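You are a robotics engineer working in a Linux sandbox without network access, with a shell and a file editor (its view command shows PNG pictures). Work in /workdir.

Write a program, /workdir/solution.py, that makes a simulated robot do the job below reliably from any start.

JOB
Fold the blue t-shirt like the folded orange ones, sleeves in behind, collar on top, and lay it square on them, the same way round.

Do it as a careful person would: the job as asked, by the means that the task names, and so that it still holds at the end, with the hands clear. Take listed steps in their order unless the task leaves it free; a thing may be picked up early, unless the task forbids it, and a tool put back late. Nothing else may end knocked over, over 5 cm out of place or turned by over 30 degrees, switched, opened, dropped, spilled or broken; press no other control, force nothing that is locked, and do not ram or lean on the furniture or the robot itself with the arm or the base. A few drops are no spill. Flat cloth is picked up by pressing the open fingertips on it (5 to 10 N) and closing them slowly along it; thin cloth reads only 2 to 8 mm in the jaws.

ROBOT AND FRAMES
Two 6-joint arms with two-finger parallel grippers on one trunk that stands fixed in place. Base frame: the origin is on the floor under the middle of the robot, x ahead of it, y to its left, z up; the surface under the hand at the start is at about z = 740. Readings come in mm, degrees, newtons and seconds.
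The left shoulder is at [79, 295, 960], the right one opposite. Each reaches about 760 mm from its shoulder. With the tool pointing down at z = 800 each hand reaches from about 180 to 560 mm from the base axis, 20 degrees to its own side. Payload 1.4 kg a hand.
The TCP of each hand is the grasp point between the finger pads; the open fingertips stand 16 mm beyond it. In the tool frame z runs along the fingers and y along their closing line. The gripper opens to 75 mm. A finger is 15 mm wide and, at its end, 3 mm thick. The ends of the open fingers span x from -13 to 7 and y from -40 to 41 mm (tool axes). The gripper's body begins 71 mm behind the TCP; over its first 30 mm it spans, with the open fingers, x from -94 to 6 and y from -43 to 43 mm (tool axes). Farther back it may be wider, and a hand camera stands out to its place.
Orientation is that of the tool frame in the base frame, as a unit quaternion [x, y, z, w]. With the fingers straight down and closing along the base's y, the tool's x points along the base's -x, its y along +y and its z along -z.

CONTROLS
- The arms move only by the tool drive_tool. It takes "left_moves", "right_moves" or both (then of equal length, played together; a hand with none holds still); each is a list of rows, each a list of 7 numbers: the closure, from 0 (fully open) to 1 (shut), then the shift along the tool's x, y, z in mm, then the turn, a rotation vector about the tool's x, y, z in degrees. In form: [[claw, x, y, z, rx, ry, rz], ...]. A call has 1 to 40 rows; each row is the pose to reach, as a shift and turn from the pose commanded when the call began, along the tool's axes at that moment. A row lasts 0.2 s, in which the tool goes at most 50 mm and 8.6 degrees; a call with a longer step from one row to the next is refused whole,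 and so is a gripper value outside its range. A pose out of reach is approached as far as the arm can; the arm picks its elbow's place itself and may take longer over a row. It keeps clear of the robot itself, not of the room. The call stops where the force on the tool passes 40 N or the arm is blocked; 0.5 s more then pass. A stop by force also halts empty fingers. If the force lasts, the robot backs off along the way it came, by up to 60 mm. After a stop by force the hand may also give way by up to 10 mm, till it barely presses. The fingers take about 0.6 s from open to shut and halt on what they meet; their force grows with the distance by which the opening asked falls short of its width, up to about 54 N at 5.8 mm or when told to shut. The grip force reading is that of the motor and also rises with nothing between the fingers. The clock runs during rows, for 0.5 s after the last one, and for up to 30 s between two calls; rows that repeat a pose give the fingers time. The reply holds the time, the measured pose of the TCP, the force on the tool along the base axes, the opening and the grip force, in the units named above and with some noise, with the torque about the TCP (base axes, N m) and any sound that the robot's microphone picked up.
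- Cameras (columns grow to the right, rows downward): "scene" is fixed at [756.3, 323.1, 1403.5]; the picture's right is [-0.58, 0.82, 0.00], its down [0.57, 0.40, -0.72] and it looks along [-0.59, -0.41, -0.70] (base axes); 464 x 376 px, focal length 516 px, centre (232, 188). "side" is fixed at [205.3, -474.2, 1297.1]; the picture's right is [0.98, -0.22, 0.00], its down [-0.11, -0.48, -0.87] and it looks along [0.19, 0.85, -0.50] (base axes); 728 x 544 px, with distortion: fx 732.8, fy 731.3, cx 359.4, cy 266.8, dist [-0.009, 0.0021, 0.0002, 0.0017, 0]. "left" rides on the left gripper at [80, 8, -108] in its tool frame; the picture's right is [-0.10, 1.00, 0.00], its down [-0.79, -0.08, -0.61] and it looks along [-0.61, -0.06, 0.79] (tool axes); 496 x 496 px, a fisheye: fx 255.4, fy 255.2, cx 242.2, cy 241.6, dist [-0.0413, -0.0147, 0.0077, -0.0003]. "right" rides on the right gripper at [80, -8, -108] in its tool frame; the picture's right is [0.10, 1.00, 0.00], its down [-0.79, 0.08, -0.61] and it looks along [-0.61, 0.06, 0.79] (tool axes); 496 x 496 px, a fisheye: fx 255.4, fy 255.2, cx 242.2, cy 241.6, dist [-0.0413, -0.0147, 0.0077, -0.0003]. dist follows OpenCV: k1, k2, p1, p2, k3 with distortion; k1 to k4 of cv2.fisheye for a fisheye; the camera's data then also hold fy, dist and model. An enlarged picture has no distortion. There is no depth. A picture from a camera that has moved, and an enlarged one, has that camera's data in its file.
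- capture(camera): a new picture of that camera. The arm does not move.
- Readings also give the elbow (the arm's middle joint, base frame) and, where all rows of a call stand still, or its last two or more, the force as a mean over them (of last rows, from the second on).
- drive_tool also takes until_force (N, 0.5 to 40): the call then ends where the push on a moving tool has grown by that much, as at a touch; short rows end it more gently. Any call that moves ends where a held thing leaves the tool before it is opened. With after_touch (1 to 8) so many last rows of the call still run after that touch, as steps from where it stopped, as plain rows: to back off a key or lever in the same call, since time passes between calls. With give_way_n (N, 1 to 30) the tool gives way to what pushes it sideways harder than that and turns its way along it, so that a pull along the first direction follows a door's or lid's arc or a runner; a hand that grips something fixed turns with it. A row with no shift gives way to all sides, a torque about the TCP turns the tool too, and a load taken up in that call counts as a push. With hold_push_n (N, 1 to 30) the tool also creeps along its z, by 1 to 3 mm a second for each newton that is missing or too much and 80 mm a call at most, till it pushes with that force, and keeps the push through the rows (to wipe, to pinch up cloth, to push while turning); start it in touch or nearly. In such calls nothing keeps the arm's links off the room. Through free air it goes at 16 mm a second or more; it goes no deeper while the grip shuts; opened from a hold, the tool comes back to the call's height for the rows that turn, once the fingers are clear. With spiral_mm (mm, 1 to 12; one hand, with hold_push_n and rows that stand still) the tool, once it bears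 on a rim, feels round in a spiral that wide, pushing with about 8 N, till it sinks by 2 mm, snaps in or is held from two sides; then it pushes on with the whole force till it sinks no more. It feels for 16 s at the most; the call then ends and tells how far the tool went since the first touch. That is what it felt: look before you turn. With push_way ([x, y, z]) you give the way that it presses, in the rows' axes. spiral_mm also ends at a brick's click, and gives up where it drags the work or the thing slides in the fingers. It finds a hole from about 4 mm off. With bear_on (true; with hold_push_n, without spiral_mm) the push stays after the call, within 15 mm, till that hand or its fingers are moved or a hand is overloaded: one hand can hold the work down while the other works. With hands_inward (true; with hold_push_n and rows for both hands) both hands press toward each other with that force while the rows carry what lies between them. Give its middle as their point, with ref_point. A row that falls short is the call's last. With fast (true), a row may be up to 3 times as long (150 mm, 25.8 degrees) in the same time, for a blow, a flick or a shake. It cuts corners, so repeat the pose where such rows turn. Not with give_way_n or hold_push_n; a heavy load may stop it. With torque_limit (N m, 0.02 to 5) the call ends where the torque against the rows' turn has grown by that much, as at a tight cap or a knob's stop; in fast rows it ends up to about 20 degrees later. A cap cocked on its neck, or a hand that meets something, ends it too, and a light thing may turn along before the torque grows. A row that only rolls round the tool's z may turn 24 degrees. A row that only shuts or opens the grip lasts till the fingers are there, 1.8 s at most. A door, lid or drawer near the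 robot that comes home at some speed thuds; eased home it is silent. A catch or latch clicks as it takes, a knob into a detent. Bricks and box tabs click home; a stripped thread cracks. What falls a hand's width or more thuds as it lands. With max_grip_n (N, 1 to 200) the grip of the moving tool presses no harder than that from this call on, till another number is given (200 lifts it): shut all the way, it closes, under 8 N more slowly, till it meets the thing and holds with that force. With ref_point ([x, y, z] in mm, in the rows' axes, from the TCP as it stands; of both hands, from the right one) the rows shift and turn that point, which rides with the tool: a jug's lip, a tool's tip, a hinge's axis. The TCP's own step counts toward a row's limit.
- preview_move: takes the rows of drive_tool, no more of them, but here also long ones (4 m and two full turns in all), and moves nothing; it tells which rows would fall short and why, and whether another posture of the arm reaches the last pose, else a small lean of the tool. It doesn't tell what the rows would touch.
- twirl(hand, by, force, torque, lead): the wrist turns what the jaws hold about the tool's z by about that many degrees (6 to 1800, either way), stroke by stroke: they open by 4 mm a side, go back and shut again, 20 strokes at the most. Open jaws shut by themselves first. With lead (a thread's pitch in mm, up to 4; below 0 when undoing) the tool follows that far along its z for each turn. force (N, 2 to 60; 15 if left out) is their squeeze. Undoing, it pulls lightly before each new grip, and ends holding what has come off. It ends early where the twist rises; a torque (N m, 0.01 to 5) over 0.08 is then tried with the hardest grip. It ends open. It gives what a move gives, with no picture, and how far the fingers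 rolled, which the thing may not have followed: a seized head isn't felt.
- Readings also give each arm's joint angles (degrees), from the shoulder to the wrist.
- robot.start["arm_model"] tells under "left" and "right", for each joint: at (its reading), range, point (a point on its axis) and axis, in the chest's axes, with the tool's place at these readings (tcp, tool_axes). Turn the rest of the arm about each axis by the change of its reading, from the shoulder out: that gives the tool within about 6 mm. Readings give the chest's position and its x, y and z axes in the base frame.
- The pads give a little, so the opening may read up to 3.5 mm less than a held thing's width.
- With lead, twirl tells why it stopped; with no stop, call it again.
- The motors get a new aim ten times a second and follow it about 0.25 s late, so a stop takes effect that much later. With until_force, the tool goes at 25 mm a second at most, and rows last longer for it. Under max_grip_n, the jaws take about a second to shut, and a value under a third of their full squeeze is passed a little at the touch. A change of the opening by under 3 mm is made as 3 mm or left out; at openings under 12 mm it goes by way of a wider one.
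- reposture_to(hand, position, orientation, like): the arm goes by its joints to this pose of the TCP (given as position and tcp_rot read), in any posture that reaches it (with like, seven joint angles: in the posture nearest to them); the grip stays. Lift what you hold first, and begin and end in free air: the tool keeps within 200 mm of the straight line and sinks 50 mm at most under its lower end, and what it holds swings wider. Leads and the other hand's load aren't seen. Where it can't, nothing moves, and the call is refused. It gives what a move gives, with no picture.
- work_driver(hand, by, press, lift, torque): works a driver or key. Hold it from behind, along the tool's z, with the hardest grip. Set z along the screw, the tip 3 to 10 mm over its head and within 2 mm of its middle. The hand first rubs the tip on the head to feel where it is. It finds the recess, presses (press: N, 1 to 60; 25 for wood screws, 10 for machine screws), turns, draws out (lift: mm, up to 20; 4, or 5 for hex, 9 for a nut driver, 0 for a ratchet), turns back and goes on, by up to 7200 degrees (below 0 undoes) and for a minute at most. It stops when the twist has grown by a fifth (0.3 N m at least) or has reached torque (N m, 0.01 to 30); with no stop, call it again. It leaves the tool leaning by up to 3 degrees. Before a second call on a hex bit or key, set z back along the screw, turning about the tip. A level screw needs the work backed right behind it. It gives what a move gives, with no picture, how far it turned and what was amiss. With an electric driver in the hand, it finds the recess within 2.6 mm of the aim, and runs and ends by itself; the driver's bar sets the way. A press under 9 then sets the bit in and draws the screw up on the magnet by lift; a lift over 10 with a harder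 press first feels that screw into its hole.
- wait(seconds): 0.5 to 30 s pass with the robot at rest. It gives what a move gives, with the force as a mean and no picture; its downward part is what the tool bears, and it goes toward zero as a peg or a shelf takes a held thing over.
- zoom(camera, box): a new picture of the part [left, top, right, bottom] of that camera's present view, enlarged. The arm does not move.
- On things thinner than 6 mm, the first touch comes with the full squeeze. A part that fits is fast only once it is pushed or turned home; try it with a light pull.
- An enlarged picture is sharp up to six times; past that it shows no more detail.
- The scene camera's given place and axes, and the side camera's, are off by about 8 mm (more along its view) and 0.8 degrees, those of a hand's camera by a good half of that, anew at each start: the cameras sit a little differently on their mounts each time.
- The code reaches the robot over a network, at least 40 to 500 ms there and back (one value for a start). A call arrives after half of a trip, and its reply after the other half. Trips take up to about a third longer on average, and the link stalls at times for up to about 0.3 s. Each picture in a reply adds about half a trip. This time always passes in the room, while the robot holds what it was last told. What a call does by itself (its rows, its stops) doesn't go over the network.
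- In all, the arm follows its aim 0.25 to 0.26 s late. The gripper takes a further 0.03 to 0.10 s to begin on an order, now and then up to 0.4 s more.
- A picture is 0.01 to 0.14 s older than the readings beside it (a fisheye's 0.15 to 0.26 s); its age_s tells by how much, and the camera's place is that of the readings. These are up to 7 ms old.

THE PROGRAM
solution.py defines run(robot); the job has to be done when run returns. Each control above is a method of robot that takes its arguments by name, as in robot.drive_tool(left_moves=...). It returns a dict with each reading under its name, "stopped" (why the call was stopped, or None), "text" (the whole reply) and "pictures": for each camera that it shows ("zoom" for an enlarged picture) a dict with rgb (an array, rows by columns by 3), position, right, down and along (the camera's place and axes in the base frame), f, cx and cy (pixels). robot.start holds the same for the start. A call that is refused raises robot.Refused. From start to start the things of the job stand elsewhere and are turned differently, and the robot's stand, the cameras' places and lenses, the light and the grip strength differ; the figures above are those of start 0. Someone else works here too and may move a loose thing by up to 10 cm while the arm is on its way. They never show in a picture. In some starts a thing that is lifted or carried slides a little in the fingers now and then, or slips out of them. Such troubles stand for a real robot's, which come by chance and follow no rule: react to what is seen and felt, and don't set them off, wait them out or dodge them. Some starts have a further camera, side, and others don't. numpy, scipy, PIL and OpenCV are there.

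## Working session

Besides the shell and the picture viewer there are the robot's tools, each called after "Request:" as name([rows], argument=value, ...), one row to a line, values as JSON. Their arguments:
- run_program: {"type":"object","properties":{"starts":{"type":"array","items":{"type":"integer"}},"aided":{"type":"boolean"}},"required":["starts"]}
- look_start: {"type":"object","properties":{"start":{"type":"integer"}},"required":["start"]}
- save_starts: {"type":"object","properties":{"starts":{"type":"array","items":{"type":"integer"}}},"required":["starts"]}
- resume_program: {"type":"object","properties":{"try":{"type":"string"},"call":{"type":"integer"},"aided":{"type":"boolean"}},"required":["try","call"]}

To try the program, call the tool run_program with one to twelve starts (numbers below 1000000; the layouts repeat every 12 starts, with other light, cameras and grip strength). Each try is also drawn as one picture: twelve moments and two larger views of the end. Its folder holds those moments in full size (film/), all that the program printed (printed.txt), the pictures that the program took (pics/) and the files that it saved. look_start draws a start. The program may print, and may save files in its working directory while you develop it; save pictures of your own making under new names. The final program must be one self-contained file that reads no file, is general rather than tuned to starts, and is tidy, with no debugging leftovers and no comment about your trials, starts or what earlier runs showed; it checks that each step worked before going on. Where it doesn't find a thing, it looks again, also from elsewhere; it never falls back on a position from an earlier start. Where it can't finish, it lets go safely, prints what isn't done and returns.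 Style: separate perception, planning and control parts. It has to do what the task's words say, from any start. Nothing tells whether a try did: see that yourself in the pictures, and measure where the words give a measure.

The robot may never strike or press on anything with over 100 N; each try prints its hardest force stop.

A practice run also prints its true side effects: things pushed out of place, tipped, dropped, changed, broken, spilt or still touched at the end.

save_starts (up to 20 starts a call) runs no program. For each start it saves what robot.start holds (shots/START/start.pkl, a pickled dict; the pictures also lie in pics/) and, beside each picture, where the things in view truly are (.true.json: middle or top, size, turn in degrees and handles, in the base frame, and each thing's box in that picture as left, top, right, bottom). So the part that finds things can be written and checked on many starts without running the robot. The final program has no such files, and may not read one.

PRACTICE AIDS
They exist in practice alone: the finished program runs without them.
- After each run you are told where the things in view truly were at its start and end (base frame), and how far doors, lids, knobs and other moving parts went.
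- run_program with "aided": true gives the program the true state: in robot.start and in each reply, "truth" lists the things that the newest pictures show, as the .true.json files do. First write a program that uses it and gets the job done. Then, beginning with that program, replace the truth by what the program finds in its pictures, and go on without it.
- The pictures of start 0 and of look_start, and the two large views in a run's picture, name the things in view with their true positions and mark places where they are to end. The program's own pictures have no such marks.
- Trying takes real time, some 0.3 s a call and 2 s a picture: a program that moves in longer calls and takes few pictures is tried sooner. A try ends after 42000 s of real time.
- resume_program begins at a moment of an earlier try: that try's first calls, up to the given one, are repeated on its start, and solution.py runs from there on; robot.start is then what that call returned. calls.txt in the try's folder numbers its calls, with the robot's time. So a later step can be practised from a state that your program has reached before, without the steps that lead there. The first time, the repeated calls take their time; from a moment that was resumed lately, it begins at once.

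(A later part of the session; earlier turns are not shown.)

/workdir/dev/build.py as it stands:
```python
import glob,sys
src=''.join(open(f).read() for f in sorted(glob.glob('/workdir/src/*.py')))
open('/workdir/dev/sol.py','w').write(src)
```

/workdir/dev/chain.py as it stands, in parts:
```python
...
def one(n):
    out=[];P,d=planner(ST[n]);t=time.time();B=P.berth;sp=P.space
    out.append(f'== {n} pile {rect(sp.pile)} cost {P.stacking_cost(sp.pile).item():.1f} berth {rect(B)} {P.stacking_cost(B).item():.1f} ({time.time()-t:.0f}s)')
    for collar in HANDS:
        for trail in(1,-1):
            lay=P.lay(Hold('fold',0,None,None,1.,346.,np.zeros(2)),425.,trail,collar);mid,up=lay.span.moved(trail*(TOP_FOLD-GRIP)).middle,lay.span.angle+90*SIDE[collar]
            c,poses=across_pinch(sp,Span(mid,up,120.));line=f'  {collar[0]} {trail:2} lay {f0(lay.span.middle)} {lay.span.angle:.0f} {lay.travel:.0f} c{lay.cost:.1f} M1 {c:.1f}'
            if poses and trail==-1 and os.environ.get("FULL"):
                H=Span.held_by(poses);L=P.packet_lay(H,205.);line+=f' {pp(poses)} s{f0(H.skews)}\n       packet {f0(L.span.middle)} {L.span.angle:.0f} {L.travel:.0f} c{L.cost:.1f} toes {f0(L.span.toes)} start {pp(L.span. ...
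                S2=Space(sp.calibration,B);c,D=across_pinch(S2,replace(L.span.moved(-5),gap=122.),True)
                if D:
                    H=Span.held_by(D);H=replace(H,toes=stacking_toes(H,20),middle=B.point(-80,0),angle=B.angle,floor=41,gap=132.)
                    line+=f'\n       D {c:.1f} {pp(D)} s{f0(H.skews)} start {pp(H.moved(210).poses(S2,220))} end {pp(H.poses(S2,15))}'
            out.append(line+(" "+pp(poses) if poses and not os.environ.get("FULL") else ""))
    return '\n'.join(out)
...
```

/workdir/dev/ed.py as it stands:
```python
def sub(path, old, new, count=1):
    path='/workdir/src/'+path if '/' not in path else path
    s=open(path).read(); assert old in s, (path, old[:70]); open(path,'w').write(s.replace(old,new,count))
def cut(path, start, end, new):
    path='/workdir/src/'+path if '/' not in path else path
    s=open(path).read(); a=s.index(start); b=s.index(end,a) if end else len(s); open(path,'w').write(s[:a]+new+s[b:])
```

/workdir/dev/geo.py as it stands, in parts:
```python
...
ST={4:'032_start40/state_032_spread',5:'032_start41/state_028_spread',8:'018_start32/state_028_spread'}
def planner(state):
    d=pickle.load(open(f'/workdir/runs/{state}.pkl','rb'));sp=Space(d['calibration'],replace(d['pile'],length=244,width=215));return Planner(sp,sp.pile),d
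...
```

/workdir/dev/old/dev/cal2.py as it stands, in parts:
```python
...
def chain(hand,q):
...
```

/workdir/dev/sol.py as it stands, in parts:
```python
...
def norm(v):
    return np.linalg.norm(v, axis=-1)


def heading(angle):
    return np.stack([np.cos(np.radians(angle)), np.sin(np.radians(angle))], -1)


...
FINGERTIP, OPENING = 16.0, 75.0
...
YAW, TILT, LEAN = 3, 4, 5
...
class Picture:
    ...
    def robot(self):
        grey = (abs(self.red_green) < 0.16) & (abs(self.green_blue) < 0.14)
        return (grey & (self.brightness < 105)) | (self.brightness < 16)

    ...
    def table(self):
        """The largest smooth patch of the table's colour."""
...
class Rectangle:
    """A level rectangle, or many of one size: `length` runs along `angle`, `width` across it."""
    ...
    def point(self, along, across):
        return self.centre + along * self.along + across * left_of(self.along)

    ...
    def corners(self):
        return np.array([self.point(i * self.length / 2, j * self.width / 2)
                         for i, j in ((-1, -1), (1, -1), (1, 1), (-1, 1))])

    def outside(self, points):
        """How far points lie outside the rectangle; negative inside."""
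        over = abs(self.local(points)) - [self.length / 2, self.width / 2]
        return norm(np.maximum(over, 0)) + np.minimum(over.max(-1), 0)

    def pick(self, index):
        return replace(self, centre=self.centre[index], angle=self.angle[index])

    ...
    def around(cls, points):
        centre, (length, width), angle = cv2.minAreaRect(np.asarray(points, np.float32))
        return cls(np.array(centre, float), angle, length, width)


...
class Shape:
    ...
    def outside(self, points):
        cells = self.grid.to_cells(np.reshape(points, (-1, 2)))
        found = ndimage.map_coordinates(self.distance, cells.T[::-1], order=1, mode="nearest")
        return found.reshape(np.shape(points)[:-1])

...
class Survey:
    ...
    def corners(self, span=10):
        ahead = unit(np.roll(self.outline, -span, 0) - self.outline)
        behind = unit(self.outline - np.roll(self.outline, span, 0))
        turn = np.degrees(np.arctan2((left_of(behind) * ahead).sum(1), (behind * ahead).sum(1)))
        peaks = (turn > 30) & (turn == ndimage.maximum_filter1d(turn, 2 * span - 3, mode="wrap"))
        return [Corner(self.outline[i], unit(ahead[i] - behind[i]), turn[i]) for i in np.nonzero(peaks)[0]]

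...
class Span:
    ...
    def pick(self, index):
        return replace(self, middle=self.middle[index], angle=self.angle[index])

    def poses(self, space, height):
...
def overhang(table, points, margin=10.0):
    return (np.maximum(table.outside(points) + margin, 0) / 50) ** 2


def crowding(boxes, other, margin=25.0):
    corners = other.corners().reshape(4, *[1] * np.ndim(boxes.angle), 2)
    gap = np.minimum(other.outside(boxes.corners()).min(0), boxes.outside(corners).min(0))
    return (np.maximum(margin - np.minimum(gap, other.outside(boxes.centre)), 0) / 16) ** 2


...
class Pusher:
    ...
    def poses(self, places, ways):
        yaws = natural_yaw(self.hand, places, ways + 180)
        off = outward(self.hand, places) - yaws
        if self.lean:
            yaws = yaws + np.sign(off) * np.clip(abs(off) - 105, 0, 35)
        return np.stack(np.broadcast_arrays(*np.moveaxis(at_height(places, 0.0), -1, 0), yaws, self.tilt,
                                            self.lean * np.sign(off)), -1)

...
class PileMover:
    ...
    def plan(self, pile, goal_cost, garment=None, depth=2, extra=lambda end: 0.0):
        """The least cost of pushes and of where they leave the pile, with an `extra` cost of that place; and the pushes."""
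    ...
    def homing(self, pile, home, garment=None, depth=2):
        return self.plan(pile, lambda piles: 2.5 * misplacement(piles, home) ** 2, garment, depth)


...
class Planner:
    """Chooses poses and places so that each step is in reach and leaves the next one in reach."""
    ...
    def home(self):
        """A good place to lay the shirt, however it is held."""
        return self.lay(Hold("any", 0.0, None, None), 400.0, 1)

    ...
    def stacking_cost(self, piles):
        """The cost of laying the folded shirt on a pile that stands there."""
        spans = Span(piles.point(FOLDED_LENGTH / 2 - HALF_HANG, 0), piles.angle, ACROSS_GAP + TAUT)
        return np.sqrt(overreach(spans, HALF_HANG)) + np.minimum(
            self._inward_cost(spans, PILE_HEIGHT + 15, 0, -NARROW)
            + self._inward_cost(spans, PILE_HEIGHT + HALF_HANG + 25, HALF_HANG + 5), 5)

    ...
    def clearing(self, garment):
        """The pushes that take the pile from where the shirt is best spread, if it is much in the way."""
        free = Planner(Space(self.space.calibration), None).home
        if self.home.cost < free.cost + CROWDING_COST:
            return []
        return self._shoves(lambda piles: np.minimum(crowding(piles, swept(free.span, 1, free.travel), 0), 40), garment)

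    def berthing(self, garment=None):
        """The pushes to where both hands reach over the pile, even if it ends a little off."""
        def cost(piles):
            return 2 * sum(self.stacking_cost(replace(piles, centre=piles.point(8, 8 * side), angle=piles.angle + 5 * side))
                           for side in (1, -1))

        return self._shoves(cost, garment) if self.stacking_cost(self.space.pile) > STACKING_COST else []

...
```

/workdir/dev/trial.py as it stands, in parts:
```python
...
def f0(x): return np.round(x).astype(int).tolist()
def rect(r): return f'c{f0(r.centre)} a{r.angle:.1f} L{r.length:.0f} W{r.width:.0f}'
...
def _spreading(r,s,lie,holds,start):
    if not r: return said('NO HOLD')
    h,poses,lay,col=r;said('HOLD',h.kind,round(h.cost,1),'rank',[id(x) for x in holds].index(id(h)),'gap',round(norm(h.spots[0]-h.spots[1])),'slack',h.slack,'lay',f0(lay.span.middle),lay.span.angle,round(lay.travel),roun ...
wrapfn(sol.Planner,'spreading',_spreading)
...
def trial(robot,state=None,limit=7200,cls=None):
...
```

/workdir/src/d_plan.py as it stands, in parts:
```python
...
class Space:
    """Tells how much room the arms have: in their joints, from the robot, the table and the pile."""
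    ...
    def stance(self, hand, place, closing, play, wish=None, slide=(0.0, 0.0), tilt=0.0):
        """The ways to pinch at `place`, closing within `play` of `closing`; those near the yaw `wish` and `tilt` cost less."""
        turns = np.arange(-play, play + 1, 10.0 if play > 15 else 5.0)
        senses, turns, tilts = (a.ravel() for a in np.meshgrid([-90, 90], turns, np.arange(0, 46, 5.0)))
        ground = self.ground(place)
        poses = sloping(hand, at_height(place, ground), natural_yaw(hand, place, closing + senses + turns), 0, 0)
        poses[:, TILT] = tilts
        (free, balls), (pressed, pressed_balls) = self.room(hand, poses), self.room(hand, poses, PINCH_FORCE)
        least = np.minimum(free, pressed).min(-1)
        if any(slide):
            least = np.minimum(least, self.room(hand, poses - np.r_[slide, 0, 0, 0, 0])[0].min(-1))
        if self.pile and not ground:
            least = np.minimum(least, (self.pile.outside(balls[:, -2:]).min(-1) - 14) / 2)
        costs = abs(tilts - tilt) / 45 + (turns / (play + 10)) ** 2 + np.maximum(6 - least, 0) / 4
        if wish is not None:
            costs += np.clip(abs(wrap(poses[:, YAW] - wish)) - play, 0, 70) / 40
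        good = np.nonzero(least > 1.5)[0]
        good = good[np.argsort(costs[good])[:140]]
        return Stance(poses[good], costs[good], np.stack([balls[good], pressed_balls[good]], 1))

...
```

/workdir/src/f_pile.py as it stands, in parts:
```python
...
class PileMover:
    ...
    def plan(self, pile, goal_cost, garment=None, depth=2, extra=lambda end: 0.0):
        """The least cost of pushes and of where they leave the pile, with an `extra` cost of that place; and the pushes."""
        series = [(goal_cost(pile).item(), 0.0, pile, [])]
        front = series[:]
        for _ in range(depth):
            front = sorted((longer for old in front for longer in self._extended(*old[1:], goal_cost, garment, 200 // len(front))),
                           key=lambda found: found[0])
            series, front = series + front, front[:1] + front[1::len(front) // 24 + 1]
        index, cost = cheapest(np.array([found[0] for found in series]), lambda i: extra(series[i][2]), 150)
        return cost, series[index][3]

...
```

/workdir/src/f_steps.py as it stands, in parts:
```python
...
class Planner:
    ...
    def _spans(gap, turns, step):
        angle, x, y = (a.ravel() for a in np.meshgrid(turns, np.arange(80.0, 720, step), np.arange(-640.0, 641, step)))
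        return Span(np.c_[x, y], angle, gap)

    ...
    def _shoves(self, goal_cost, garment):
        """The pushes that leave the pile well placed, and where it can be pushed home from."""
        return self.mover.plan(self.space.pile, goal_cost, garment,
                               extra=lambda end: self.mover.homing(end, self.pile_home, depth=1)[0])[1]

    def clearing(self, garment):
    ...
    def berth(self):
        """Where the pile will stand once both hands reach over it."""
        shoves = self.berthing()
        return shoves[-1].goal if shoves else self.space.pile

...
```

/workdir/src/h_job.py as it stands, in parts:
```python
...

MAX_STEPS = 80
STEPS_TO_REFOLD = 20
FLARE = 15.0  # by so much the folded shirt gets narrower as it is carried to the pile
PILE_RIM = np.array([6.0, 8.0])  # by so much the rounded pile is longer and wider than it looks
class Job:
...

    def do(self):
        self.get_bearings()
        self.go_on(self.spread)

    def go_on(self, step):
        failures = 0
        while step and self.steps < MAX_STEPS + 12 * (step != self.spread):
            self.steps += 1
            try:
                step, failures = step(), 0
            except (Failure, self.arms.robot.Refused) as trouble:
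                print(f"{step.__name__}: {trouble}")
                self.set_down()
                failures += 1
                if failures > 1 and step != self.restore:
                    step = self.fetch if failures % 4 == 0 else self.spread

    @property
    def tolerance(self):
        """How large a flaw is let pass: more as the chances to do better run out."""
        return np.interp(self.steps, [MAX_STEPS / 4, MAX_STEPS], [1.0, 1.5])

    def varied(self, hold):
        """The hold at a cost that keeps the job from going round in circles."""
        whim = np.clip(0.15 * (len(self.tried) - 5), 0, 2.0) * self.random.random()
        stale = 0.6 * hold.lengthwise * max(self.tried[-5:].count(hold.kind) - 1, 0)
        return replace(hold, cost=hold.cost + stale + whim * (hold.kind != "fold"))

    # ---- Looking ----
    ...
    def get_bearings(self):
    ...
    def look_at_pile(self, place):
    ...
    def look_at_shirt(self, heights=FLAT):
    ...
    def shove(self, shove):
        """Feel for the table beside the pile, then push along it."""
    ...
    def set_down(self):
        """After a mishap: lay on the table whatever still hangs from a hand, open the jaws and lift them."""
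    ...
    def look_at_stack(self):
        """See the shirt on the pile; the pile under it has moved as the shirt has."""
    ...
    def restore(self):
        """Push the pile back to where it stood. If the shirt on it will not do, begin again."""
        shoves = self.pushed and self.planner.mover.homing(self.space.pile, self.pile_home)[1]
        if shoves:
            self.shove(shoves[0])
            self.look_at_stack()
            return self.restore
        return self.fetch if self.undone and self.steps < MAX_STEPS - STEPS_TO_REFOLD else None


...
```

View /tmp/m.png

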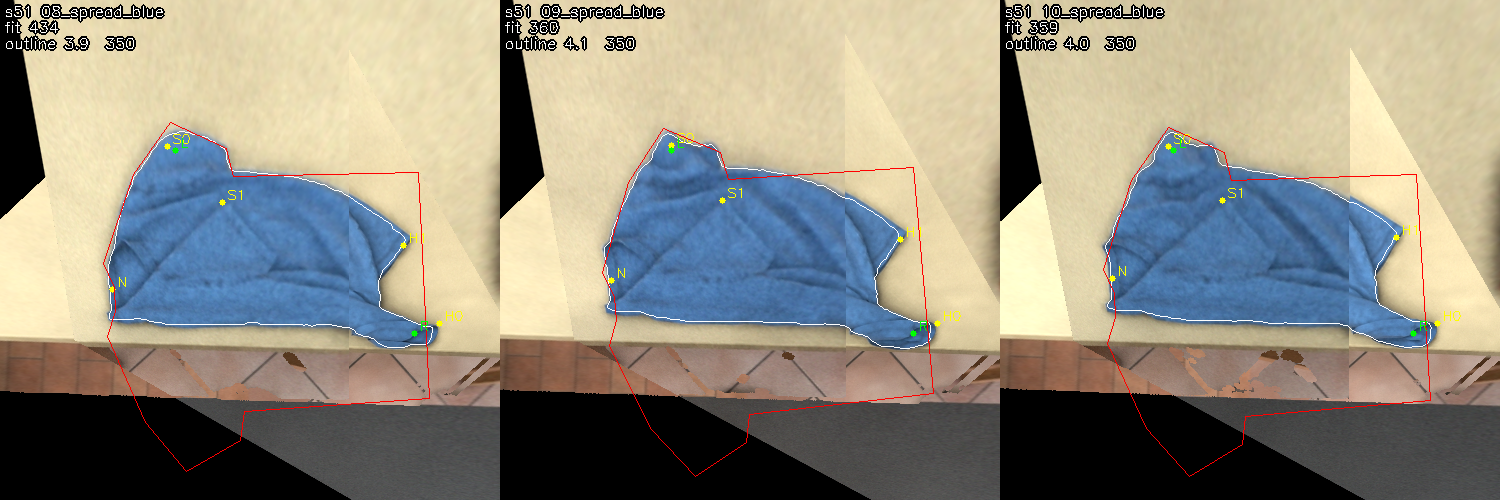

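```bash
cd /workdir/dev; export OMP_NUM_THREADS=1; cat > /tmp/e.py <<'E'
from ed import *
sub('d_plan.py',"""        least = np.minimum(free, pressed).min(-1)
""","""        fingertips = place + np.multiply.outer([0.5, -0.5], OPENING * heading(poses[:, YAW] + 90))
        least = np.minimum(np.minimum(free, pressed).min(-1), -self.calibration.table.outside(fingertips).max(0) / 2)
""")
sub('/workdir/dev/trial.py',"    h,poses,lay,col=r;","    holds=sorted(holds,key=lambda h:h.cost);h,poses,lay,col=r;")
E
PYTHONPATH=. python3 /tmp/e.py; python3 build.py; cat > clr.py <<'E'
from geo import *
ST.update({n%12:sorted(glob.glob(f'/workdir/runs/033_start{n}/state_*'))[0][14:-4] for n in(60,61,62,63,64,66,67,69,70,71)})
def show(S): return [(s.pusher.hand[0],s.pusher.lean,s.turn,round(s.run),rect(s.goal)[:-10]) for s in S]
def one(n):
    P,d=planner(ST[n]);t=time.time();free=Planner(Space(P.space.calibration),None).home;S=P.clearing(None)
    o=f'{n} home {P.home.cost:.1f} free {free.cost:.1f} {f0(free.span.middle)} {free.span.angle} clearing {show(S)} {time.time()-t:.0f}s'
    if S: P.space.pile=S[-1].goal;P=Planner(P.space,P.pile_home);o+=f'\n   home {P.home.cost:.1f} {f0(P.home.span.middle)} {P.home.span.angle}'
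    t=time.time();o+=f' bias {P.collar_bias:.1f} {time.time()-t:.0f}s'
    if n in(4,5,8):
        S=P.berthing();o+=f'\n   berthing {show(S)} {P.stacking_cost(P.berth)} homing {P.mover.homing(P.berth,P.pile_home)[0]:.1f} {show(P.mover.homing(P.berth,P.pile_home)[1])}'
    return o
if __name__=='__main__':
    from multiprocessing import Pool
    with Pool(2) as p:
        for x in p.imap(one,map(int,sys.argv[1:])): print(x)
E
python3 clr.py 5 8 4 3 9 0 1 2 6 7 10 11
```

```text
5 home 33.2 free 5.4 [320, 260] -10.0 clearing [('l', 33, -90, 180, 'c[651, -98] a14.8')] 26s
   home 13.0 [300, 300] -5.0 bias 1.3 18s
   berthing [('r', 33, 90, 60, 'c[636, -41] a3.9'), ('r', 33, 90, 165, 'c[574, 112] a3.9')] [1.3] homing 4.9 [('l', 10, -90, 60, 'c[600, 59] a23.0')]
8 home 5.5 free 5.5 [320, -260] 10.0 clearing [] 14s bias -1.4 18s
   berthing [('r', 10, 0, 495, 'c[408, -404] a81.7')] [5.] homing 6.2 [('r', 0, 180, 465, 'c[104, -667] a-24.0')]
4 home 7.2 free 7.2 [320, -280] 10.0 clearing [] 13s bias -1.4 16s
   berthing [('r', 0, 90, 495, 'c[411, -230] a-0.7')] [0.1] homing 2.7 [('r', 0, -90, 495, 'c[108, -586] a-68.2')]
3 home 4.4 free 2.6 [300, -160] 5.0 clearing [] 11s bias 1.4 31s
9 home 3.5 free 2.7 [300, -160] 5.0 clearing [] 14s bias 1.4 32s
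0 home 3.0 free 2.8 [300, -160] 5.0 clearing [] 13s bias 1.2 35s
1 home 3.3 free 2.8 [300, -160] 5.0 clearing [] 15s bias 0.6 39s
2 home 3.2 free 3.2 [300, 160] -5.0 clearing [] 12s bias 0.1 28s
6 home 4.4 free 3.6 [300, -160] 5.0 clearing [] 10s bias 1.0 43s
7 home 3.1 free 3.1 [300, 160] -5.0 clearing [] 10s bias 0.2 47s
10 home 3.0 free 3.0 [300, 160] -5.0 clearing [] 14s bias 1.4 28s
11 home 2.5 free 2.5 [300, 160] -5.0 clearing [] 11s bias 1.4 22s
```

```bash
cd /workdir/dev; export OMP_NUM_THREADS=1; cat > /tmp/b.py <<'E'
from clr import *
def f(n):
    P,d=planner(ST[n]);M=P.mover;o=[]
    def cost(piles): return 2 * sum(P.stacking_cost(replace(piles, centre=piles.point(8, 8 * side), angle=piles.angle + 5 * side)) for side in (1, -1))
    if n==8:
      for depth in (2,3):
        t=time.time();c,S=M.plan(P.space.pile,cost,None,depth);o.append(f'{depth} {c:.1f} {show(S)} {time.time()-t:.0f}s')
        for dd in(1,2,3):
            t=time.time();c,H=M.homing(S[-1].goal,P.space.pile,None,dd);o.append(f'     home {dd} {c:.1f} {show(H)} {time.time()-t:.1f}s')
    else:
        for c,a in (((651,-98),15),((660,-150),0),((680,-160),30),((620,-100),44),((700,-130),44),((700,-100),15),((800,50),30),((780,0),30)):
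            p=Rectangle(np.array(c,float),a,244,215);Q=Planner(Space(P.space.calibration,p),P.pile_home);h=Q.home
            c1,S=M.homing(P.space.pile,p);c2,H=M.homing(p,P.space.pile)
            o.append(f'{c} {a} home {h.cost:.1f} {f0(h.span.middle)} {h.span.angle} {h.travel} there {c1:.1f} {show(S)} back {c2:.1f} {show(H)}')
    return '\n'.join(o)
from multiprocessing import Pool
with Pool(2) as p: print('\n'.join(p.map(f,[8,5])))
E
PYTHONPATH=. python3 /tmp/b.py
```

```text
Traceback (most recent call last):
  File "/tmp/b.py", line 1, in <module>
    from clr import *
  File "/workdir/dev/clr.py", line 1, in <module>
    from geo import *
  File "/workdir/dev/geo.py", line 3, in <module>
    from looks import *
  File "/workdir/dev/looks.py", line 3, in <module>
    from trial import *
  File "/workdir/dev/trial.py", line 3, in <module>
    import sol
  File "/workdir/dev/sol.py", line 7, in <module>
    import cv2
ModuleNotFoundError: No module named 'cv2'
```

```bash
cd /workdir/dev; export OMP_NUM_THREADS=1; cp /tmp/b.py t_b.py; python3 t_b.py
```

```text
2 9.6 [('r', 10, 0, 465, 'c[371, -429] a96.1'), ('r', 10, 0, 270, 'c[454, -180] a47.0')] 13s
     home 1 63.9 [('r', 0, -90, 615, 'c[218, -645] a-64.9')] 0.0s
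     home 2 8.3 [('r', 10, -90, 360, 'c[345, -478] a-51.3'), ('r', 0, -90, 315, 'c[104, -680] a-36.9')] 1.0s
     home 3 8.3 [('r', 10, -90, 360, 'c[345, -478] a-51.3'), ('r', 0, -90, 315, 'c[104, -680] a-36.9')] 2.2s
3 9.6 [('r', 10, 0, 465, 'c[371, -429] a96.1'), ('r', 10, 0, 270, 'c[454, -180] a47.0')] 3s
     home 1 63.9 [('r', 0, -90, 615, 'c[218, -645] a-64.9')] 0.0s
     home 2 8.3 [('r', 10, -90, 360, 'c[345, -478] a-51.3'), ('r', 0, -90, 315, 'c[104, -680] a-36.9')] 1.1s
     home 3 8.3 [('r', 10, -90, 360, 'c[345, -478] a-51.3'), ('r', 0, -90, 315, 'c[104, -680] a-36.9')] 2.5s
(651, -98) 15 home 13.1 [300, 300] -5.0 310.0 there 4.9 [('l', 22, -90, 165, 'c[643, -86] a23.6')] back 12.5 [('r', 33, 90, 60, 'c[644, -38] a9.5'), ('r', 33, 90, 120, 'c[607, 76] a15.0')]
(660, -150) 0 home 5.9 [320, 280] -10.0 350.0 there 13.6 [('l', 33, -90, 195, 'c[673, -107] a13.4')] back 9.6 [('r', 33, 90, 225, 'c[594, 65] a10.2')]
(680, -160) 30 home 8.7 [320, 280] -10.0 350.0 there 7.7 [('l', 33, -90, 225, 'c[673, -139] a31.1')] back 112.9 [('r', 33, 0, 105, 'c[732, -70] a53.9'), ('r', 33, 0, 75, 'c[760, 0] a47.1')]
(620, -100) 44 home 18.6 [300, 300] -5.0 310.0 there 6.8 [('l', 22, -90, 165, 'c[637, -88] a31.1')] back 32.2 [('r', 22, 0, 150, 'c[674, 40] a57.6')]
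(700, -130) 44 home 13.1 [300, 300] -5.0 310.0 there 6.8 [('l', 22, -90, 165, 'c[653, -83] a31.1'), ('r', 22, -90, 60, 'c[694, -127] a42.1')] back 106.8 [('r', 33, 0, 105, 'c[741, -34] a53.5'), ('r', 33, 0, 45, 'c[758, 8] a47.4')]
(700, -100) 15 home 11.8 [300, 300] -5.0 310.0 there 5.8 [('l', 33, -90, 195, 'c[704, -91] a22.3')] back 72.6 [('r', 33, 90, 60, 'c[712, -41] a-1.4'), ('r', 33, 90, 75, 'c[712, 34] a-11.6')]
(800, 50) 30 home 30.6 [340, 360] -15.0 310.0 there 9.6 [('l', 22, 0, 180, 'c[778, 89] a14.8'), ('l', 33, -90, 45, 'c[799, 49] a29.1')] back 130.5 []
(780, 0) 30 home 26.3 [340, 300] -15.0 310.0 there 8.9 [('l', 10, 0, 135, 'c[733, 90] a18.9'), ('l', 33, -90, 90, 'c[774, 10] a35.2')] back 121.5 []
```

```bash
cd /workdir/dev; export OMP_NUM_THREADS=1; cat > /tmp/e.py <<'E'
from ed import *
sub('f_steps.py',"""        return self.mover.plan(self.space.pile, goal_cost, garment,
                               extra=lambda end: self.mover.homing(end, self.pile_home, depth=1)[0])[1]
""","""        def way_back(end):
            cost = self.mover.homing(end, self.pile_home, depth=1)[0]
            return 0.6 * (cost if cost < 7 else self.mover.homing(end, self.pile_home)[0])

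        return self.mover.plan(self.space.pile, goal_cost, garment, extra=way_back)[1]
""")
sub('/workdir/dev/chain.py',"P,d=planner(ST[n]);t=time.time();","P,d=planner(ST[n]);t=time.time();S=P.clearing(None)\n    if S: P.space.pile=S[-1].goal;P=Planner(P.space,P.pile_home)\n    ")
sub('/workdir/dev/chain.py',"if poses and trail==-1 and","if poses and (trail==-1 or n in(4,5,8)) and")
sub('/workdir/dev/chain.py',"ST.update({n%12:","ST.update({n%12:")
E
PYTHONPATH=. python3 /tmp/e.py; python3 build.py; FULL=1 python3 chain.py 5 8 4
```

```text
== 5 pile c[651, -98] a14.8 L244 W215 cost 8.3 berth c[574, 112] a3.9 L244 W215 1.3 (136s)
  l  1 lay [320, 300] -5 371 c7.1 M1 inf
  l -1 lay [460, 420] -10 -371 c7.0 M1 inf
  r  1 lay [340, 240] 5 321 c5.3 M1 2.6 [469, 251, 0, 0, 0] [349, 241, 15, 45, 0] s[-5, -10]
       packet [320, 360] 0 204 c4.6 toes [28, 32] start [524, 425, 85, -25, -28] [524, 295, 100, 75, -63]
       D 1.0 [315, 421, -75, 25, 0] [315, 299, 80, 45, 0] s[15, 10] start [699, 187, -71, 35, 42] [708, 55, 84, 60, -63] end [490, 173, -71, 25, -3] [499, 41, 84, 45, -3]
  r -1 lay [500, 240] 5 -346 c6.3 M1 1.7 [491, 239, 5, 0, 0] [371, 229, 10, 45, 0] s[0, -5]
       packet [320, 360] 0 204 c4.6 toes [24, 28] start [524, 425, 90, -25, -28] [524, 295, 95, 75, -56]
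       D 1.0 [315, 421, -75, 25, 0] [315, 299, 80, 45, 0] s[15, 10] start [699, 187, -71, 35, 42] [708, 55, 84, 60, -63] end [490, 173, -71, 25, -3] [499, 41, 84, 45, -3]
== 8 pile c[104, -693] a-30.8 L244 W215 cost 11.4 berth c[450, -231] a36.0 L244 W215 0.0 (106s)
  l  1 lay [360, -200] 0 371 c2.4 M1 1.5 [370, -200, -5, 45, 0] [490, -200, 0, 0, 0] s[-5, 0]
       packet [520, 60] 15 204 c10.3 toes [28, 24] start [700, 175, -80, 70, 35] [733, 50, -75, -5, 70]
       D 1.2 [499, 118, -65, 45, 0] [531, 0, 85, 25, 0] s[10, 20] start [516, -101, -44, 60, 0] [594, -208, 106, 30, -28] end [346, -224, -44, 45, 0] [424, -331, 100, 25, 16]
  l -1 lay [560, -200] 0 -371 c4.9 M1 2.3 [430, -200, -10, 45, 0] [550, -200, 0, 10, 0] s[-10, 0]
       packet [520, 60] 15 204 c10.3 toes [32, 24] start [700, 175, -85, 75, 49] [733, 50, -75, -5, 70]
       D 1.2 [499, 118, -65, 45, 0] [531, 0, 85, 25, 0] s[10, 20] start [516, -101, -44, 60, 0] [594, -208, 106, 30, -28] end [346, -224, -44, 45, 0] [424, -331, 100, 25, 16]
  r  1 lay [360, -320] 15 371 c7.0 M1 inf
  r -1 lay [540, -300] 15 -371 c7.0 M1 inf
== 4 pile c[108, -586] a-68.2 L244 W215 cost 10.9 berth c[411, -230] a-0.7 L244 W215 0.1 (39s)
  l  1 lay [360, -220] -5 321 c4.3 M1 1.7 [369, -221, -10, 45, 0] [489, -231, 0, 0, 0] s[-5, -5]
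       packet [560, 20] 10 178 c7.6 toes [28, 28] start [725, 115, -85, 75, 56] [747, -13, -75, -15, 70]
       D 1.7 [544, 79, -65, 25, 0] [566, -41, 95, 45, 0] s[15, 5] start [542, -166, -76, 45, 42] [540, -298, 84, 60, -21] end [332, -163, -76, 25, 0] [330, -295, 84, 45, 0]
  l -1 lay [520, -280] 35 -371 c7.0 M1 inf
  r  1 lay [340, -360] 15 371 c7.1 M1 inf
  r -1 lay [520, -280] 35 -371 c7.0 M1 inf
```

```bash
cd /workdir/dev; export OMP_NUM_THREADS=1; cat > /tmp/e.py <<'E'
from ed import *
cut('f_steps.py',"""        \"\"\"Where the pile will stand once both""","        return shoves[-1].goal",'''        """Where the pile will stand once both hands reach over it; the far end of their reach is left for the shirt."""
        pile, spans = self.space.pile, self._spans(0.0, np.arange(-60.0, 61, 15), 20)
        packets = Rectangle(spans.middle, spans.angle, pile.length + 40, pile.width + 40)
        costs = (self.stacking_cost(packets) + 2 * overhang(self.table, packets.corners(), -15).sum(0) + crowding(packets, pile)
                 - norm(packets.centre - pile.centre) / 300)
        shoves = self.berthing(packets.pick(costs.argmin()))
''')
E
PYTHONPATH=. python3 /tmp/e.py; python3 build.py; FULL=1 python3 chain.py 5 8 4 3 11 0 | grep -v 'M1 inf'
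```

```text
== 5 pile c[651, -98] a14.8 L244 W215 cost 8.3 berth c[614, -53] a6.6 L244 W215 2.0 (151s)
  r  1 lay [340, 240] 5 321 c5.3 M1 2.6 [469, 251, 0, 0, 0] [349, 241, 15, 45, 0] s[-5, -10]
       packet [320, 180] 5 228 c0.9 toes [28, 32] start [542, 265, 90, -30, -14] [553, 135, 105, 75, -28]
       D 0.8 [310, 240, -70, 35, 0] [320, 119, 80, 40, 0] s[15, 15] start [735, 27, -68, 50, 56] [750, -104, 82, 50, -56] end [527, 3, -68, 35, 0] [542, -128, 82, 40, 0]
  r -1 lay [500, 240] 5 -346 c6.3 M1 1.7 [491, 239, 5, 0, 0] [371, 229, 10, 45, 0] s[0, -5]
       packet [320, 180] 5 228 c0.8 toes [24, 28] start [542, 265, 95, -25, -14] [553, 135, 100, 75, -21]
       D 0.8 [310, 240, -70, 35, 0] [320, 119, 80, 40, 0] s[15, 15] start [735, 27, -68, 50, 56] [750, -104, 82, 50, -56] end [527, 3, -68, 35, 0] [542, -128, 82, 40, 0]
== 8 pile c[104, -693] a-30.8 L244 W215 cost 11.4 berth c[422, -366] a21.7 L244 W215 1.1 (39s)
  l  1 lay [360, -200] 0 371 c2.4 M1 1.5 [370, -200, -5, 45, 0] [490, -200, 0, 0, 0] s[-5, 0]
       packet [420, -60] 20 228 c0.9 toes [28, 24] start [612, 79, -75, 75, 0] [657, -43, -70, -25, 49]
       D 0.9 [394, -4, -60, 45, 0] [436, -119, 95, 25, 0] s[10, 15] start [518, -257, -58, 70, 21] [567, -379, 96, 30, -70] end [323, -334, -58, 50, -3] [372, -457, 78, 25, 16]
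  l -1 lay [560, -200] 0 -371 c4.9 M1 2.3 [430, -200, -10, 45, 0] [550, -200, 0, 10, 0] s[-10, 0]
       packet [420, -60] 20 228 c1.0 toes [32, 24] start [612, 79, -80, 75, 0] [657, -43, -70, -15, 49]
       D 0.9 [394, -4, -60, 45, 0] [436, -119, 95, 25, 0] s[10, 15] start [518, -257, -58, 70, 21] [567, -379, 96, 30, -70] end [323, -334, -58, 50, -3] [372, -457, 78, 25, 16]
== 4 pile c[108, -586] a-68.2 L244 W215 cost 10.9 berth c[343, -253] a-45.0 L244 W215 1.2 (29s)
  l  1 lay [360, -220] -5 321 c4.3 M1 1.7 [369, -221, -10, 45, 0] [489, -231, 0, 0, 0] s[-5, -5]
       packet [480, -60] 20 228 c3.2 toes [28, 28] start [672, 79, -75, 75, 14] [717, -43, -65, -20, 70]
       D 1.3 [454, -4, -60, 40, 0] [496, -119, 85, 0, 0] s[10, 25] start [482, -299, -125, 50, 63] [389, -392, 20, 5, -7] end [333, -150, -125, 45, 3] [240, -244, 20, 0, 7]
== 3 pile c[421, -333] a-4.1 L244 W215 cost 6.7 berth c[423, -183] a2.7 L244 W215 0.0 (32s)
  l  1 lay [340, 40] -5 371 c2.4 M1 2.0
  l -1 lay [520, 20] -5 -321 c4.5 M1 2.4 [391, 31, 0, 45, 0] [511, 21, -20, 25, 0] s[5, 15]
       packet [340, 80] 25 228 c2.2 toes [22, 20] start [520, 235, -60, 70, 0] [575, 118, -66, 5, 49]
       D 1.1 [310, 133, -55, 40, 0] [361, 23, 95, 0, 0] s[10, 20] start [550, -111, -77, 60, 7] [556, -243, 73, 5, -21] end [340, -121, -77, 45, 7] [347, -253, 73, 0, 7]
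  r  1 lay [360, 140] 5 371 c1.7 M1 1.3
  r -1 lay [540, 160] -5 -371 c2.1 M1 1.9 [531, 161, -5, 15, 0] [411, 171, 0, 40, 0] s[0, -5]
       packet [320, 200] 5 228 c0.9 toes [24, 28] start [542, 285, 95, -10, -14] [553, 155, 100, 70, -28]
       D 0.8 [310, 260, -70, 35, 0] [320, 139, 80, 40, 0] s[15, 15] start [550, -111, -72, 50, 21] [556, -243, 78, 50, -7] end [340, -121, -72, 35, 0] [347, -253, 78, 40, 0]
== 11 pile c[555, -275] a-19.8 L244 W215 cost 8.3 berth c[510, -103] a13.0 L244 W215 0.0 (199s)
  l  1 lay [340, 100] 5 371 c5.0 M1 3.4
  l -1 lay [480, 40] -30 -371 c4.9 M1 1.7 [368, 105, -30, 45, 0] [472, 45, -35, 30, 0] s[0, 5]
       packet [320, 120] 25 228 c1.7 toes [24, 22] start [500, 275, -65, 70, 0] [555, 158, -62, 5, 49]
       D 1.1 [290, 173, -60, 40, 0] [341, 63, 105, 25, 0] s[5, 10] start [622, -10, -72, 65, 7] [652, -138, 93, 40, -35] end [418, -57, -72, 40, 0] [447, -185, 93, 25, 3]
  r  1 lay [340, 160] 5 371 c1.7 M1 1.6
  r -1 lay [480, 180] -5 -371 c2.1 M1 1.8 [471, 181, -10, 0, 0] [351, 191, 0, 40, 0] s[-5, -5]
       packet [300, 200] 5 228 c0.8 toes [28, 28] start [522, 285, 90, -30, -14] [533, 155, 100, 70, -21]
       D 0.7 [290, 260, -70, 45, 0] [300, 139, 80, 25, 0] s[15, 15] start [622, -10, -62, 55, 14] [652, -138, 88, 35, -35] end [418, -57, -62, 45, 0] [447, -185, 88, 25, 3]
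== 0 pile c[535, -315] a-1.7 L244 W215 cost 7.8 berth c[502, -139] a22.9 L244 W215 0.0 (128s)
  l  1 lay [360, 100] -10 371 c2.9 M1 2.1
  l -1 lay [520, 60] -10 -346 c2.9 M1 2.1 [392, 82, -15, 45, 0] [511, 62, -10, 30, 0] s[-5, 0]
       packet [340, 80] 25 228 c1.1 toes [28, 24] start [520, 235, -70, 75, 0] [575, 118, -65, 5, 49]
       D 0.8 [310, 133, -55, 45, 0] [361, 23, 100, 25, 0] s[10, 15] start [596, -28, -57, 60, 0] [647, -149, 98, 35, -42] end [403, -109, -57, 45, 0] [454, -231, 98, 25, 0]
  r  1 lay [360, 180] 0 371 c1.5 M1 1.2
  r -1 lay [500, 220] 0 -371 c1.9 M1 1.6 [490, 220, -5, 0, 0] [370, 220, 10, 45, 0] s[-5, -10]
       packet [320, 180] 5 228 c0.9 toes [28, 32] start [542, 265, 90, -30, -14] [553, 135, 105, 75, -28]
       D 0.7 [310, 240, -70, 25, 0] [320, 119, 85, 45, 0] s[15, 10] start [596, -28, -52, 45, 28] [647, -149, 103, 55, -49] end [403, -109, -52, 25, 0] [454, -231, 103, 45, 10]
```

```bash
cd /workdir; ls runs/033_start60 | grep -v -E '^(look|top|state|shot)'; cat dev/dbg.py; for d in runs/03[23]_start*; do echo $d $(grep -h '^>> truth' $d/log.txt | head -1 | grep -o "('orange[^)]*)" | head -1) $(grep -h '^>> END' $d/log.txt | grep -o "'name': '[a-z ]*orange[^}]*" | head -1 | cut -c1-110); done; grep -h -i -E 'stopped|left the|slip' runs/03[23]_start*/log.txt | cut -c1-160 | sort | uniq -c | sort -rn | head
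```

```text
calls.pkl
calls.txt
film
film.png
log.txt
pics
printed.txt
solution.py
"""development wrapper: logs every call and saves pictures"""
import sys,os,time,pickle,traceback
sys.path.insert(0,'/workdir/dev')
import numpy as np
np.set_printoptions(precision=1,suppress=True,linewidth=200)
LOG=None
def log(*a):
    global LOG
    if LOG is None: LOG=open('log.txt','a')
    print(*a,file=LOG,flush=True)
def start_no(): return int(os.getcwd().split('start')[-1].split('_')[0])
def blue(truth):
    for t in truth or []:
        if t['name'].startswith('blue'): return t
class Spy:
    def __init__(s,robot):
        s.r=robot;s.start=robot.start;s.Refused=robot.Refused;s.n=0;s.last=robot.start;s.truth=robot.start.get('truth');s.t0=time.time();s.tag='';s.seen=[]
    def __getattr__(s,name):
        def call(**kw):
            t=time.time();r=getattr(s.r,name)(**kw);s.n+=1
            if name=='preview_move':
                if 'every row' not in r['text']: log('PREVIEW',r['text'])
                return r
            s.seen=r.get('truth') or s.seen
            if blue(r.get('truth')): s.truth=r['truth']
            if name in('capture','zoom'):
                pic=dict(r['pictures']['zoom' if name=='zoom' else kw['camera']])
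                pickle.dump({'pic':pic,'cam':kw['camera'],'read':{k:v for k,v in s.last.items() if k not in('pictures','arm_model')},'truth':r.get('truth')},open(f"shot_{s.n:03d}_{kw['camera']}{'_z' if name=='zoom' else ''}.pkl",'wb'))
                log(f"#{s.n} {name} {kw['camera']} real={time.time()-t:.0f}")
            else:
                if 'time_s' in r: s.last=r
                pickle.dump((s.n,name,kw,{k:v for k,v in r.items() if k!='pictures'}),open('calls.pkl','ab'))
                n=max([len(v) for k,v in kw.items() if k.endswith('_moves')]+[0])
                log(f"#{s.n} {name} t={r.get('time_s')} real={time.time()-t:.0f}/{time.time()-s.t0:.0f} rows={n}",{k:v for k,v in kw.items() if not k.endswith('_moves')} or '',
                    *[f"{h[0].upper()} {np.round(r[h+'_position']).astype(int).tolist()} F{np.round(r[h+'_force']).astype(int).tolist()} w{r[h+'_grip_width']}" for h in('left','right') if h+'_position' in r],r.get('stopped') or '')
                extra=[l for l in r['text'].split('\n') if l and not l.startswith(('left_','right_','time_s','chest','left joints','right joints','truth'))]
                if extra: log('    TEXT',' | '.join(extra)[:400])
            return r
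        return call
def draw(S,name,marks=(),polys=(),half=380):
    """top view mosaic: robot at the bottom, its left on the left"""
    import cv2,sol
    c=S.centre if S.found else np.array([450,50.]);g=sol.Grid(c-half,c+half,1.5);best=np.full(g.shape,-1e9);im=np.zeros((*g.shape,3),np.float32)
    for p in S.pictures:
        px=g.pixels(p,sol.CLOTH_Z);ok=sol.sample(~sol.grow(sol.shrink(p.robot(),2),4),px)>.9
        w=np.where(ok,-sol.norm(g.points-p.position[:2])*(1 if p.fisheye is not None else .5),-1e8);u=w>best;im[u]=sol.sample(p.rgb,px)[u];best[u]=w[u]
    im=np.clip(im*1.25,0,255).astype(np.uint8)[...,::-1].copy()
    T=lambda P:(g.shape[0]-1-g.to_cells(P)[...,::-1]).astype(np.int32)
    im=im.transpose(1,0,2)[::-1,::-1].copy()
    if S.found: cv2.polylines(im,[T(S.outline)],True,(255,255,255),1)
    for P in polys: cv2.polylines(im,[T(np.asarray(P))],True,(0,0,255),1)
    for p,t,col in marks:
        q=tuple(map(int,T(np.asarray(p)[:2])));cv2.circle(im,q,4,col,-1);cv2.putText(im,t,(q[0]+5,q[1]-3),0,.5,col,1)
    if name: cv2.imwrite(name,im)
    return im
runs/032_start36 'name': 'folded orange t-shirt', 'centre': [557.0, -315.0, 750.0], 'size': [215.0, 244.0, 21.0], 'yaw': -95.0,
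runs/032_start37 'name': 'folded orange t-shirt', 'centre': [450.0, -377.0, 771.0], 'size': [215.0, 244.0, 21.0], 'yaw': -80.0,
runs/032_start38 'name': 'folded orange t-shirt', 'centre': [504.0, -414.0, 771.0], 'size': [215.0, 244.0, 21.0], 'yaw': -106.0
runs/032_start39 'name': 'folded orange t-shirt', 'centre': [441.0, -323.0, 750.0], 'size': [215.0, 244.0, 21.0], 'yaw': -95.0,
runs/032_start40 'name': 'folded orange t-shirt', 'centre': [141.0, -578.0, 771.0], 'size': [215.0, 244.0, 21.0], 'yaw': -158.0
runs/032_start41
runs/032_start42
runs/032_start43 'name': 'folded orange t-shirt', 'centre': [415.0, -426.0, 750.0], 'size': [215.0, 244.0, 21.0], 'yaw': -106.0
runs/032_start46 'name': 'folded orange t-shirt', 'centre': [469.0, -330.0, 771.0], 'size': [215.0, 244.0, 21.0], 'yaw': -65.0,
runs/032_start48
runs/032_start57 'name': 'folded orange t-shirt', 'centre': [511.0, -345.0, 750.0], 'size': [215.0, 244.0, 21.0], 'yaw': -116.0
runs/032_start59 'name': 'folded orange t-shirt', 'centre': [568.0, -286.0, 750.0], 'size': [215.0, 244.0, 21.0], 'yaw': -114.0
runs/033_start49
runs/033_start51 'name': 'folded orange t-shirt', 'centre': [441.0, -320.0, 750.0], 'size': [215.0, 244.0, 21.0], 'yaw': -96.0,
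runs/033_start60
runs/033_start61 'name': 'folded orange t-shirt', 'centre': [450.0, -367.0, 750.0], 'size': [215.0, 244.0, 21.0], 'yaw': -83.0,
runs/033_start62 'name': 'folded orange t-shirt', 'centre': [492.0, -409.0, 750.0], 'size': [215.0, 244.0, 21.0], 'yaw': -110.0
runs/033_start63 'name': 'folded orange t-shirt', 'centre': [441.0, -320.0, 750.0], 'size': [215.0, 244.0, 21.0], 'yaw': -96.0,
runs/033_start64 'name': 'folded orange t-shirt', 'centre': [141.0, -578.0, 771.0], 'size': [215.0, 244.0, 21.0], 'yaw': -158.0
runs/033_start66
runs/033_start67
runs/033_start69 'name': 'folded orange t-shirt', 'centre': [511.0, -345.0, 750.0], 'size': [215.0, 244.0, 21.0], 'yaw': -116.0
runs/033_start70 'name': 'folded orange t-shirt', 'centre': [469.0, -329.0, 771.0], 'size': [215.0, 244.0, 21.0], 'yaw': -65.0,
runs/033_start71 'name': 'folded orange t-shirt', 'centre': [568.0, -286.0, 750.0], 'size': [215.0, 244.0, 21.0], 'yaw': -114.0
      2     raise Stopped(self.reply["stopped"] or "a hand fell short")
      1 sol.Stopped: stopped in row 18 (left hand): the force on the tool passed its limit at 40 N (the readings are from after the stop); the commanded pose is now the
      1 sol.Stopped: stopped in row 14 (left hand): the held thing left the tool; the commanded pose is now the measured one
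      1 >> PRINT spread: stopped in row 18 (left hand): the force on the tool passed its limit at 40 N (the readings are from after the stop); the commanded pose is now
      1 >> PRINT halve: stopped in row 14 (left hand): the held thing left the tool; the commanded pose is now the measured one
      1 #92 drive_tool t=132.9 real=22/1543 rows=21 {'fast': True} L [278, 287, 757] F[0, 1, 0] w65.0 R [520, -89, 764] F[1, 1, 0] w37.9 stopped in row 18 (left hand): 
      1 #208 drive_tool t=386.1 real=76/4789 rows=38 {'fast': True} L [579, 183, 1025] F[0, 0, 0] w0.0 R [657, 57, 1005] F[1, 0, 0] w5.1 stopped in row 14 (left hand): 
      1     TEXT stops so far: 1, the hardest at 40 N | stopped in row 18 (left hand): the force on the tool passed its limit at 40 N (the readings are from after the s
      1     TEXT stopped in row 14 (left hand): the held thing left the tool; the commanded pose is now the measured one
```

```bash
cd /workdir/dev; export OMP_NUM_THREADS=1; cat > /tmp/e.py <<'E'
from ed import *
sub('f_steps.py',"return 0.6 * (cost if cost < 7 else self.mover.homing(end, self.pile_home)[0])","return 0.6 * max((cost if cost < 7 else self.mover.homing(end, self.pile_home)[0]) - 4, 0)")
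sub('f_pile.py',"extra(series[i][2]), 150)","extra(series[i][2]), 100)")
cut('h_job.py',"    def do(self):","    def varied",'''    def do(self):
        self.get_bearings()
        self.go_on(self.spread)
        if self.pile_astray:
            self.steps = MAX_STEPS
            self.go_on(self.restore)

    def go_on(self, step):
        """Take step after step. One that fails is tried again with more care, and at last given up for an earlier one."""
        failures = 0
        while step and self.steps < MAX_STEPS + LAST_STEPS * (step not in (self.fetch, self.spread)):
            self.steps += 1
            self.space.caution = 7.0 * (failures % 3)
            try:
                step, failures = step(), 0
            except (Failure, self.arms.robot.Refused) as trouble:
                print(f"{step.__name__}: {trouble}")
                self.set_down()
                failures += 1
                if failures % 3 == 0 and step != self.restore:
                    step = self.fetch if step == self.spread else self.spread

    @property
    def tolerance(self):
        """How large a flaw is let pass on the way: more as the chances to do better run out."""
        return np.interp(self.steps, [MAX_STEPS / 3, MAX_STEPS], [1.0, 1.3])

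''')
cut('h_job.py',"MAX_STEPS = 80","FLARE = 15","""MAX_STEPS = 56  # after so many the shirt is not spread again
LAST_STEPS = 14  # so many more may finish what is begun
STEPS_TO_REFOLD = 12
""")
cut('h_job.py',"        shoves = self.pushed and self.planner.mover","        return self.fetch if self.undone","""        garment = None if self.stacked else Rectangle.around(self.look_at_shirt().outline)
        shoves = self.pushed and self.planner.mover.homing(self.space.pile, self.pile_home, garment)[1]
        if shoves:
            self.shove(shoves[0])
            return self.restore
""")
cut('h_job.py',"        garment = None if self.stacked","        shoves = self.pushed and","""        if self.stacked:
            garment = None
            self.look_at_stack()
        else:
            garment = Rectangle.around(self.look_at_shirt().outline)
            self.look_at_pile(self.space.pile.centre)
""")
E
PYTHONPATH=. python3 /tmp/e.py; python3 build.py; cat looks.py; ls ../runs/0{24,26,28,29,31,32,34,35,36}*/look_*{stack,inspect}_blue.pkl 2>/dev/null
```

```text
"saved looks as surveys"
import glob,pickle,os,numpy as np
from trial import *
def load(f):
    d=pickle.load(open(f,'rb'));P=[fat(p) for p in d['pictures']];Z=[p for p in P if p.fisheye is None] or P
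    S=Survey(Z,d['table'],Picture.blue,d['heights']);b=blue(d['truth'])
    T=None if not b or 'own_corners' not in b else (rot_z(d['yaw'])@np.array(b['own_corners']+[b['neck']],float).T).T[:,:2]
    return S,T,d
def find(run,k): return glob.glob(f'/workdir/runs/{run}/look_{k:02d}_*blue.pkl')[0]
../runs/024_start35/look_11_stack_blue.pkl
../runs/026_start35/look_11_stack_blue.pkl
../runs/026_start35/look_14_inspect_blue.pkl
../runs/026_start35/look_15_inspect_blue.pkl
../runs/028_start35/look_11_stack_blue.pkl
../runs/028_start35/look_14_inspect_blue.pkl
../runs/029_start35/look_11_stack_blue.pkl
../runs/031_start35/look_11_stack_blue.pkl
../runs/032_start38/look_08_stack_blue.pkl
../runs/032_start38/look_10_stack_blue.pkl
../runs/032_start38/look_12_inspect_blue.pkl
../runs/032_start38/look_13_inspect_blue.pkl
../runs/032_start38/look_14_inspect_blue.pkl
../runs/032_start39/look_11_stack_blue.pkl
../runs/034_start35/look_11_stack_blue.pkl
../runs/035_start35/look_11_stack_blue.pkl
../runs/035_start35/look_13_stack_blue.pkl
../runs/035_start35/look_15_stack_blue.pkl
../runs/035_start35/look_17_inspect_blue.pkl
../runs/036_start35/look_11_stack_blue.pkl
```

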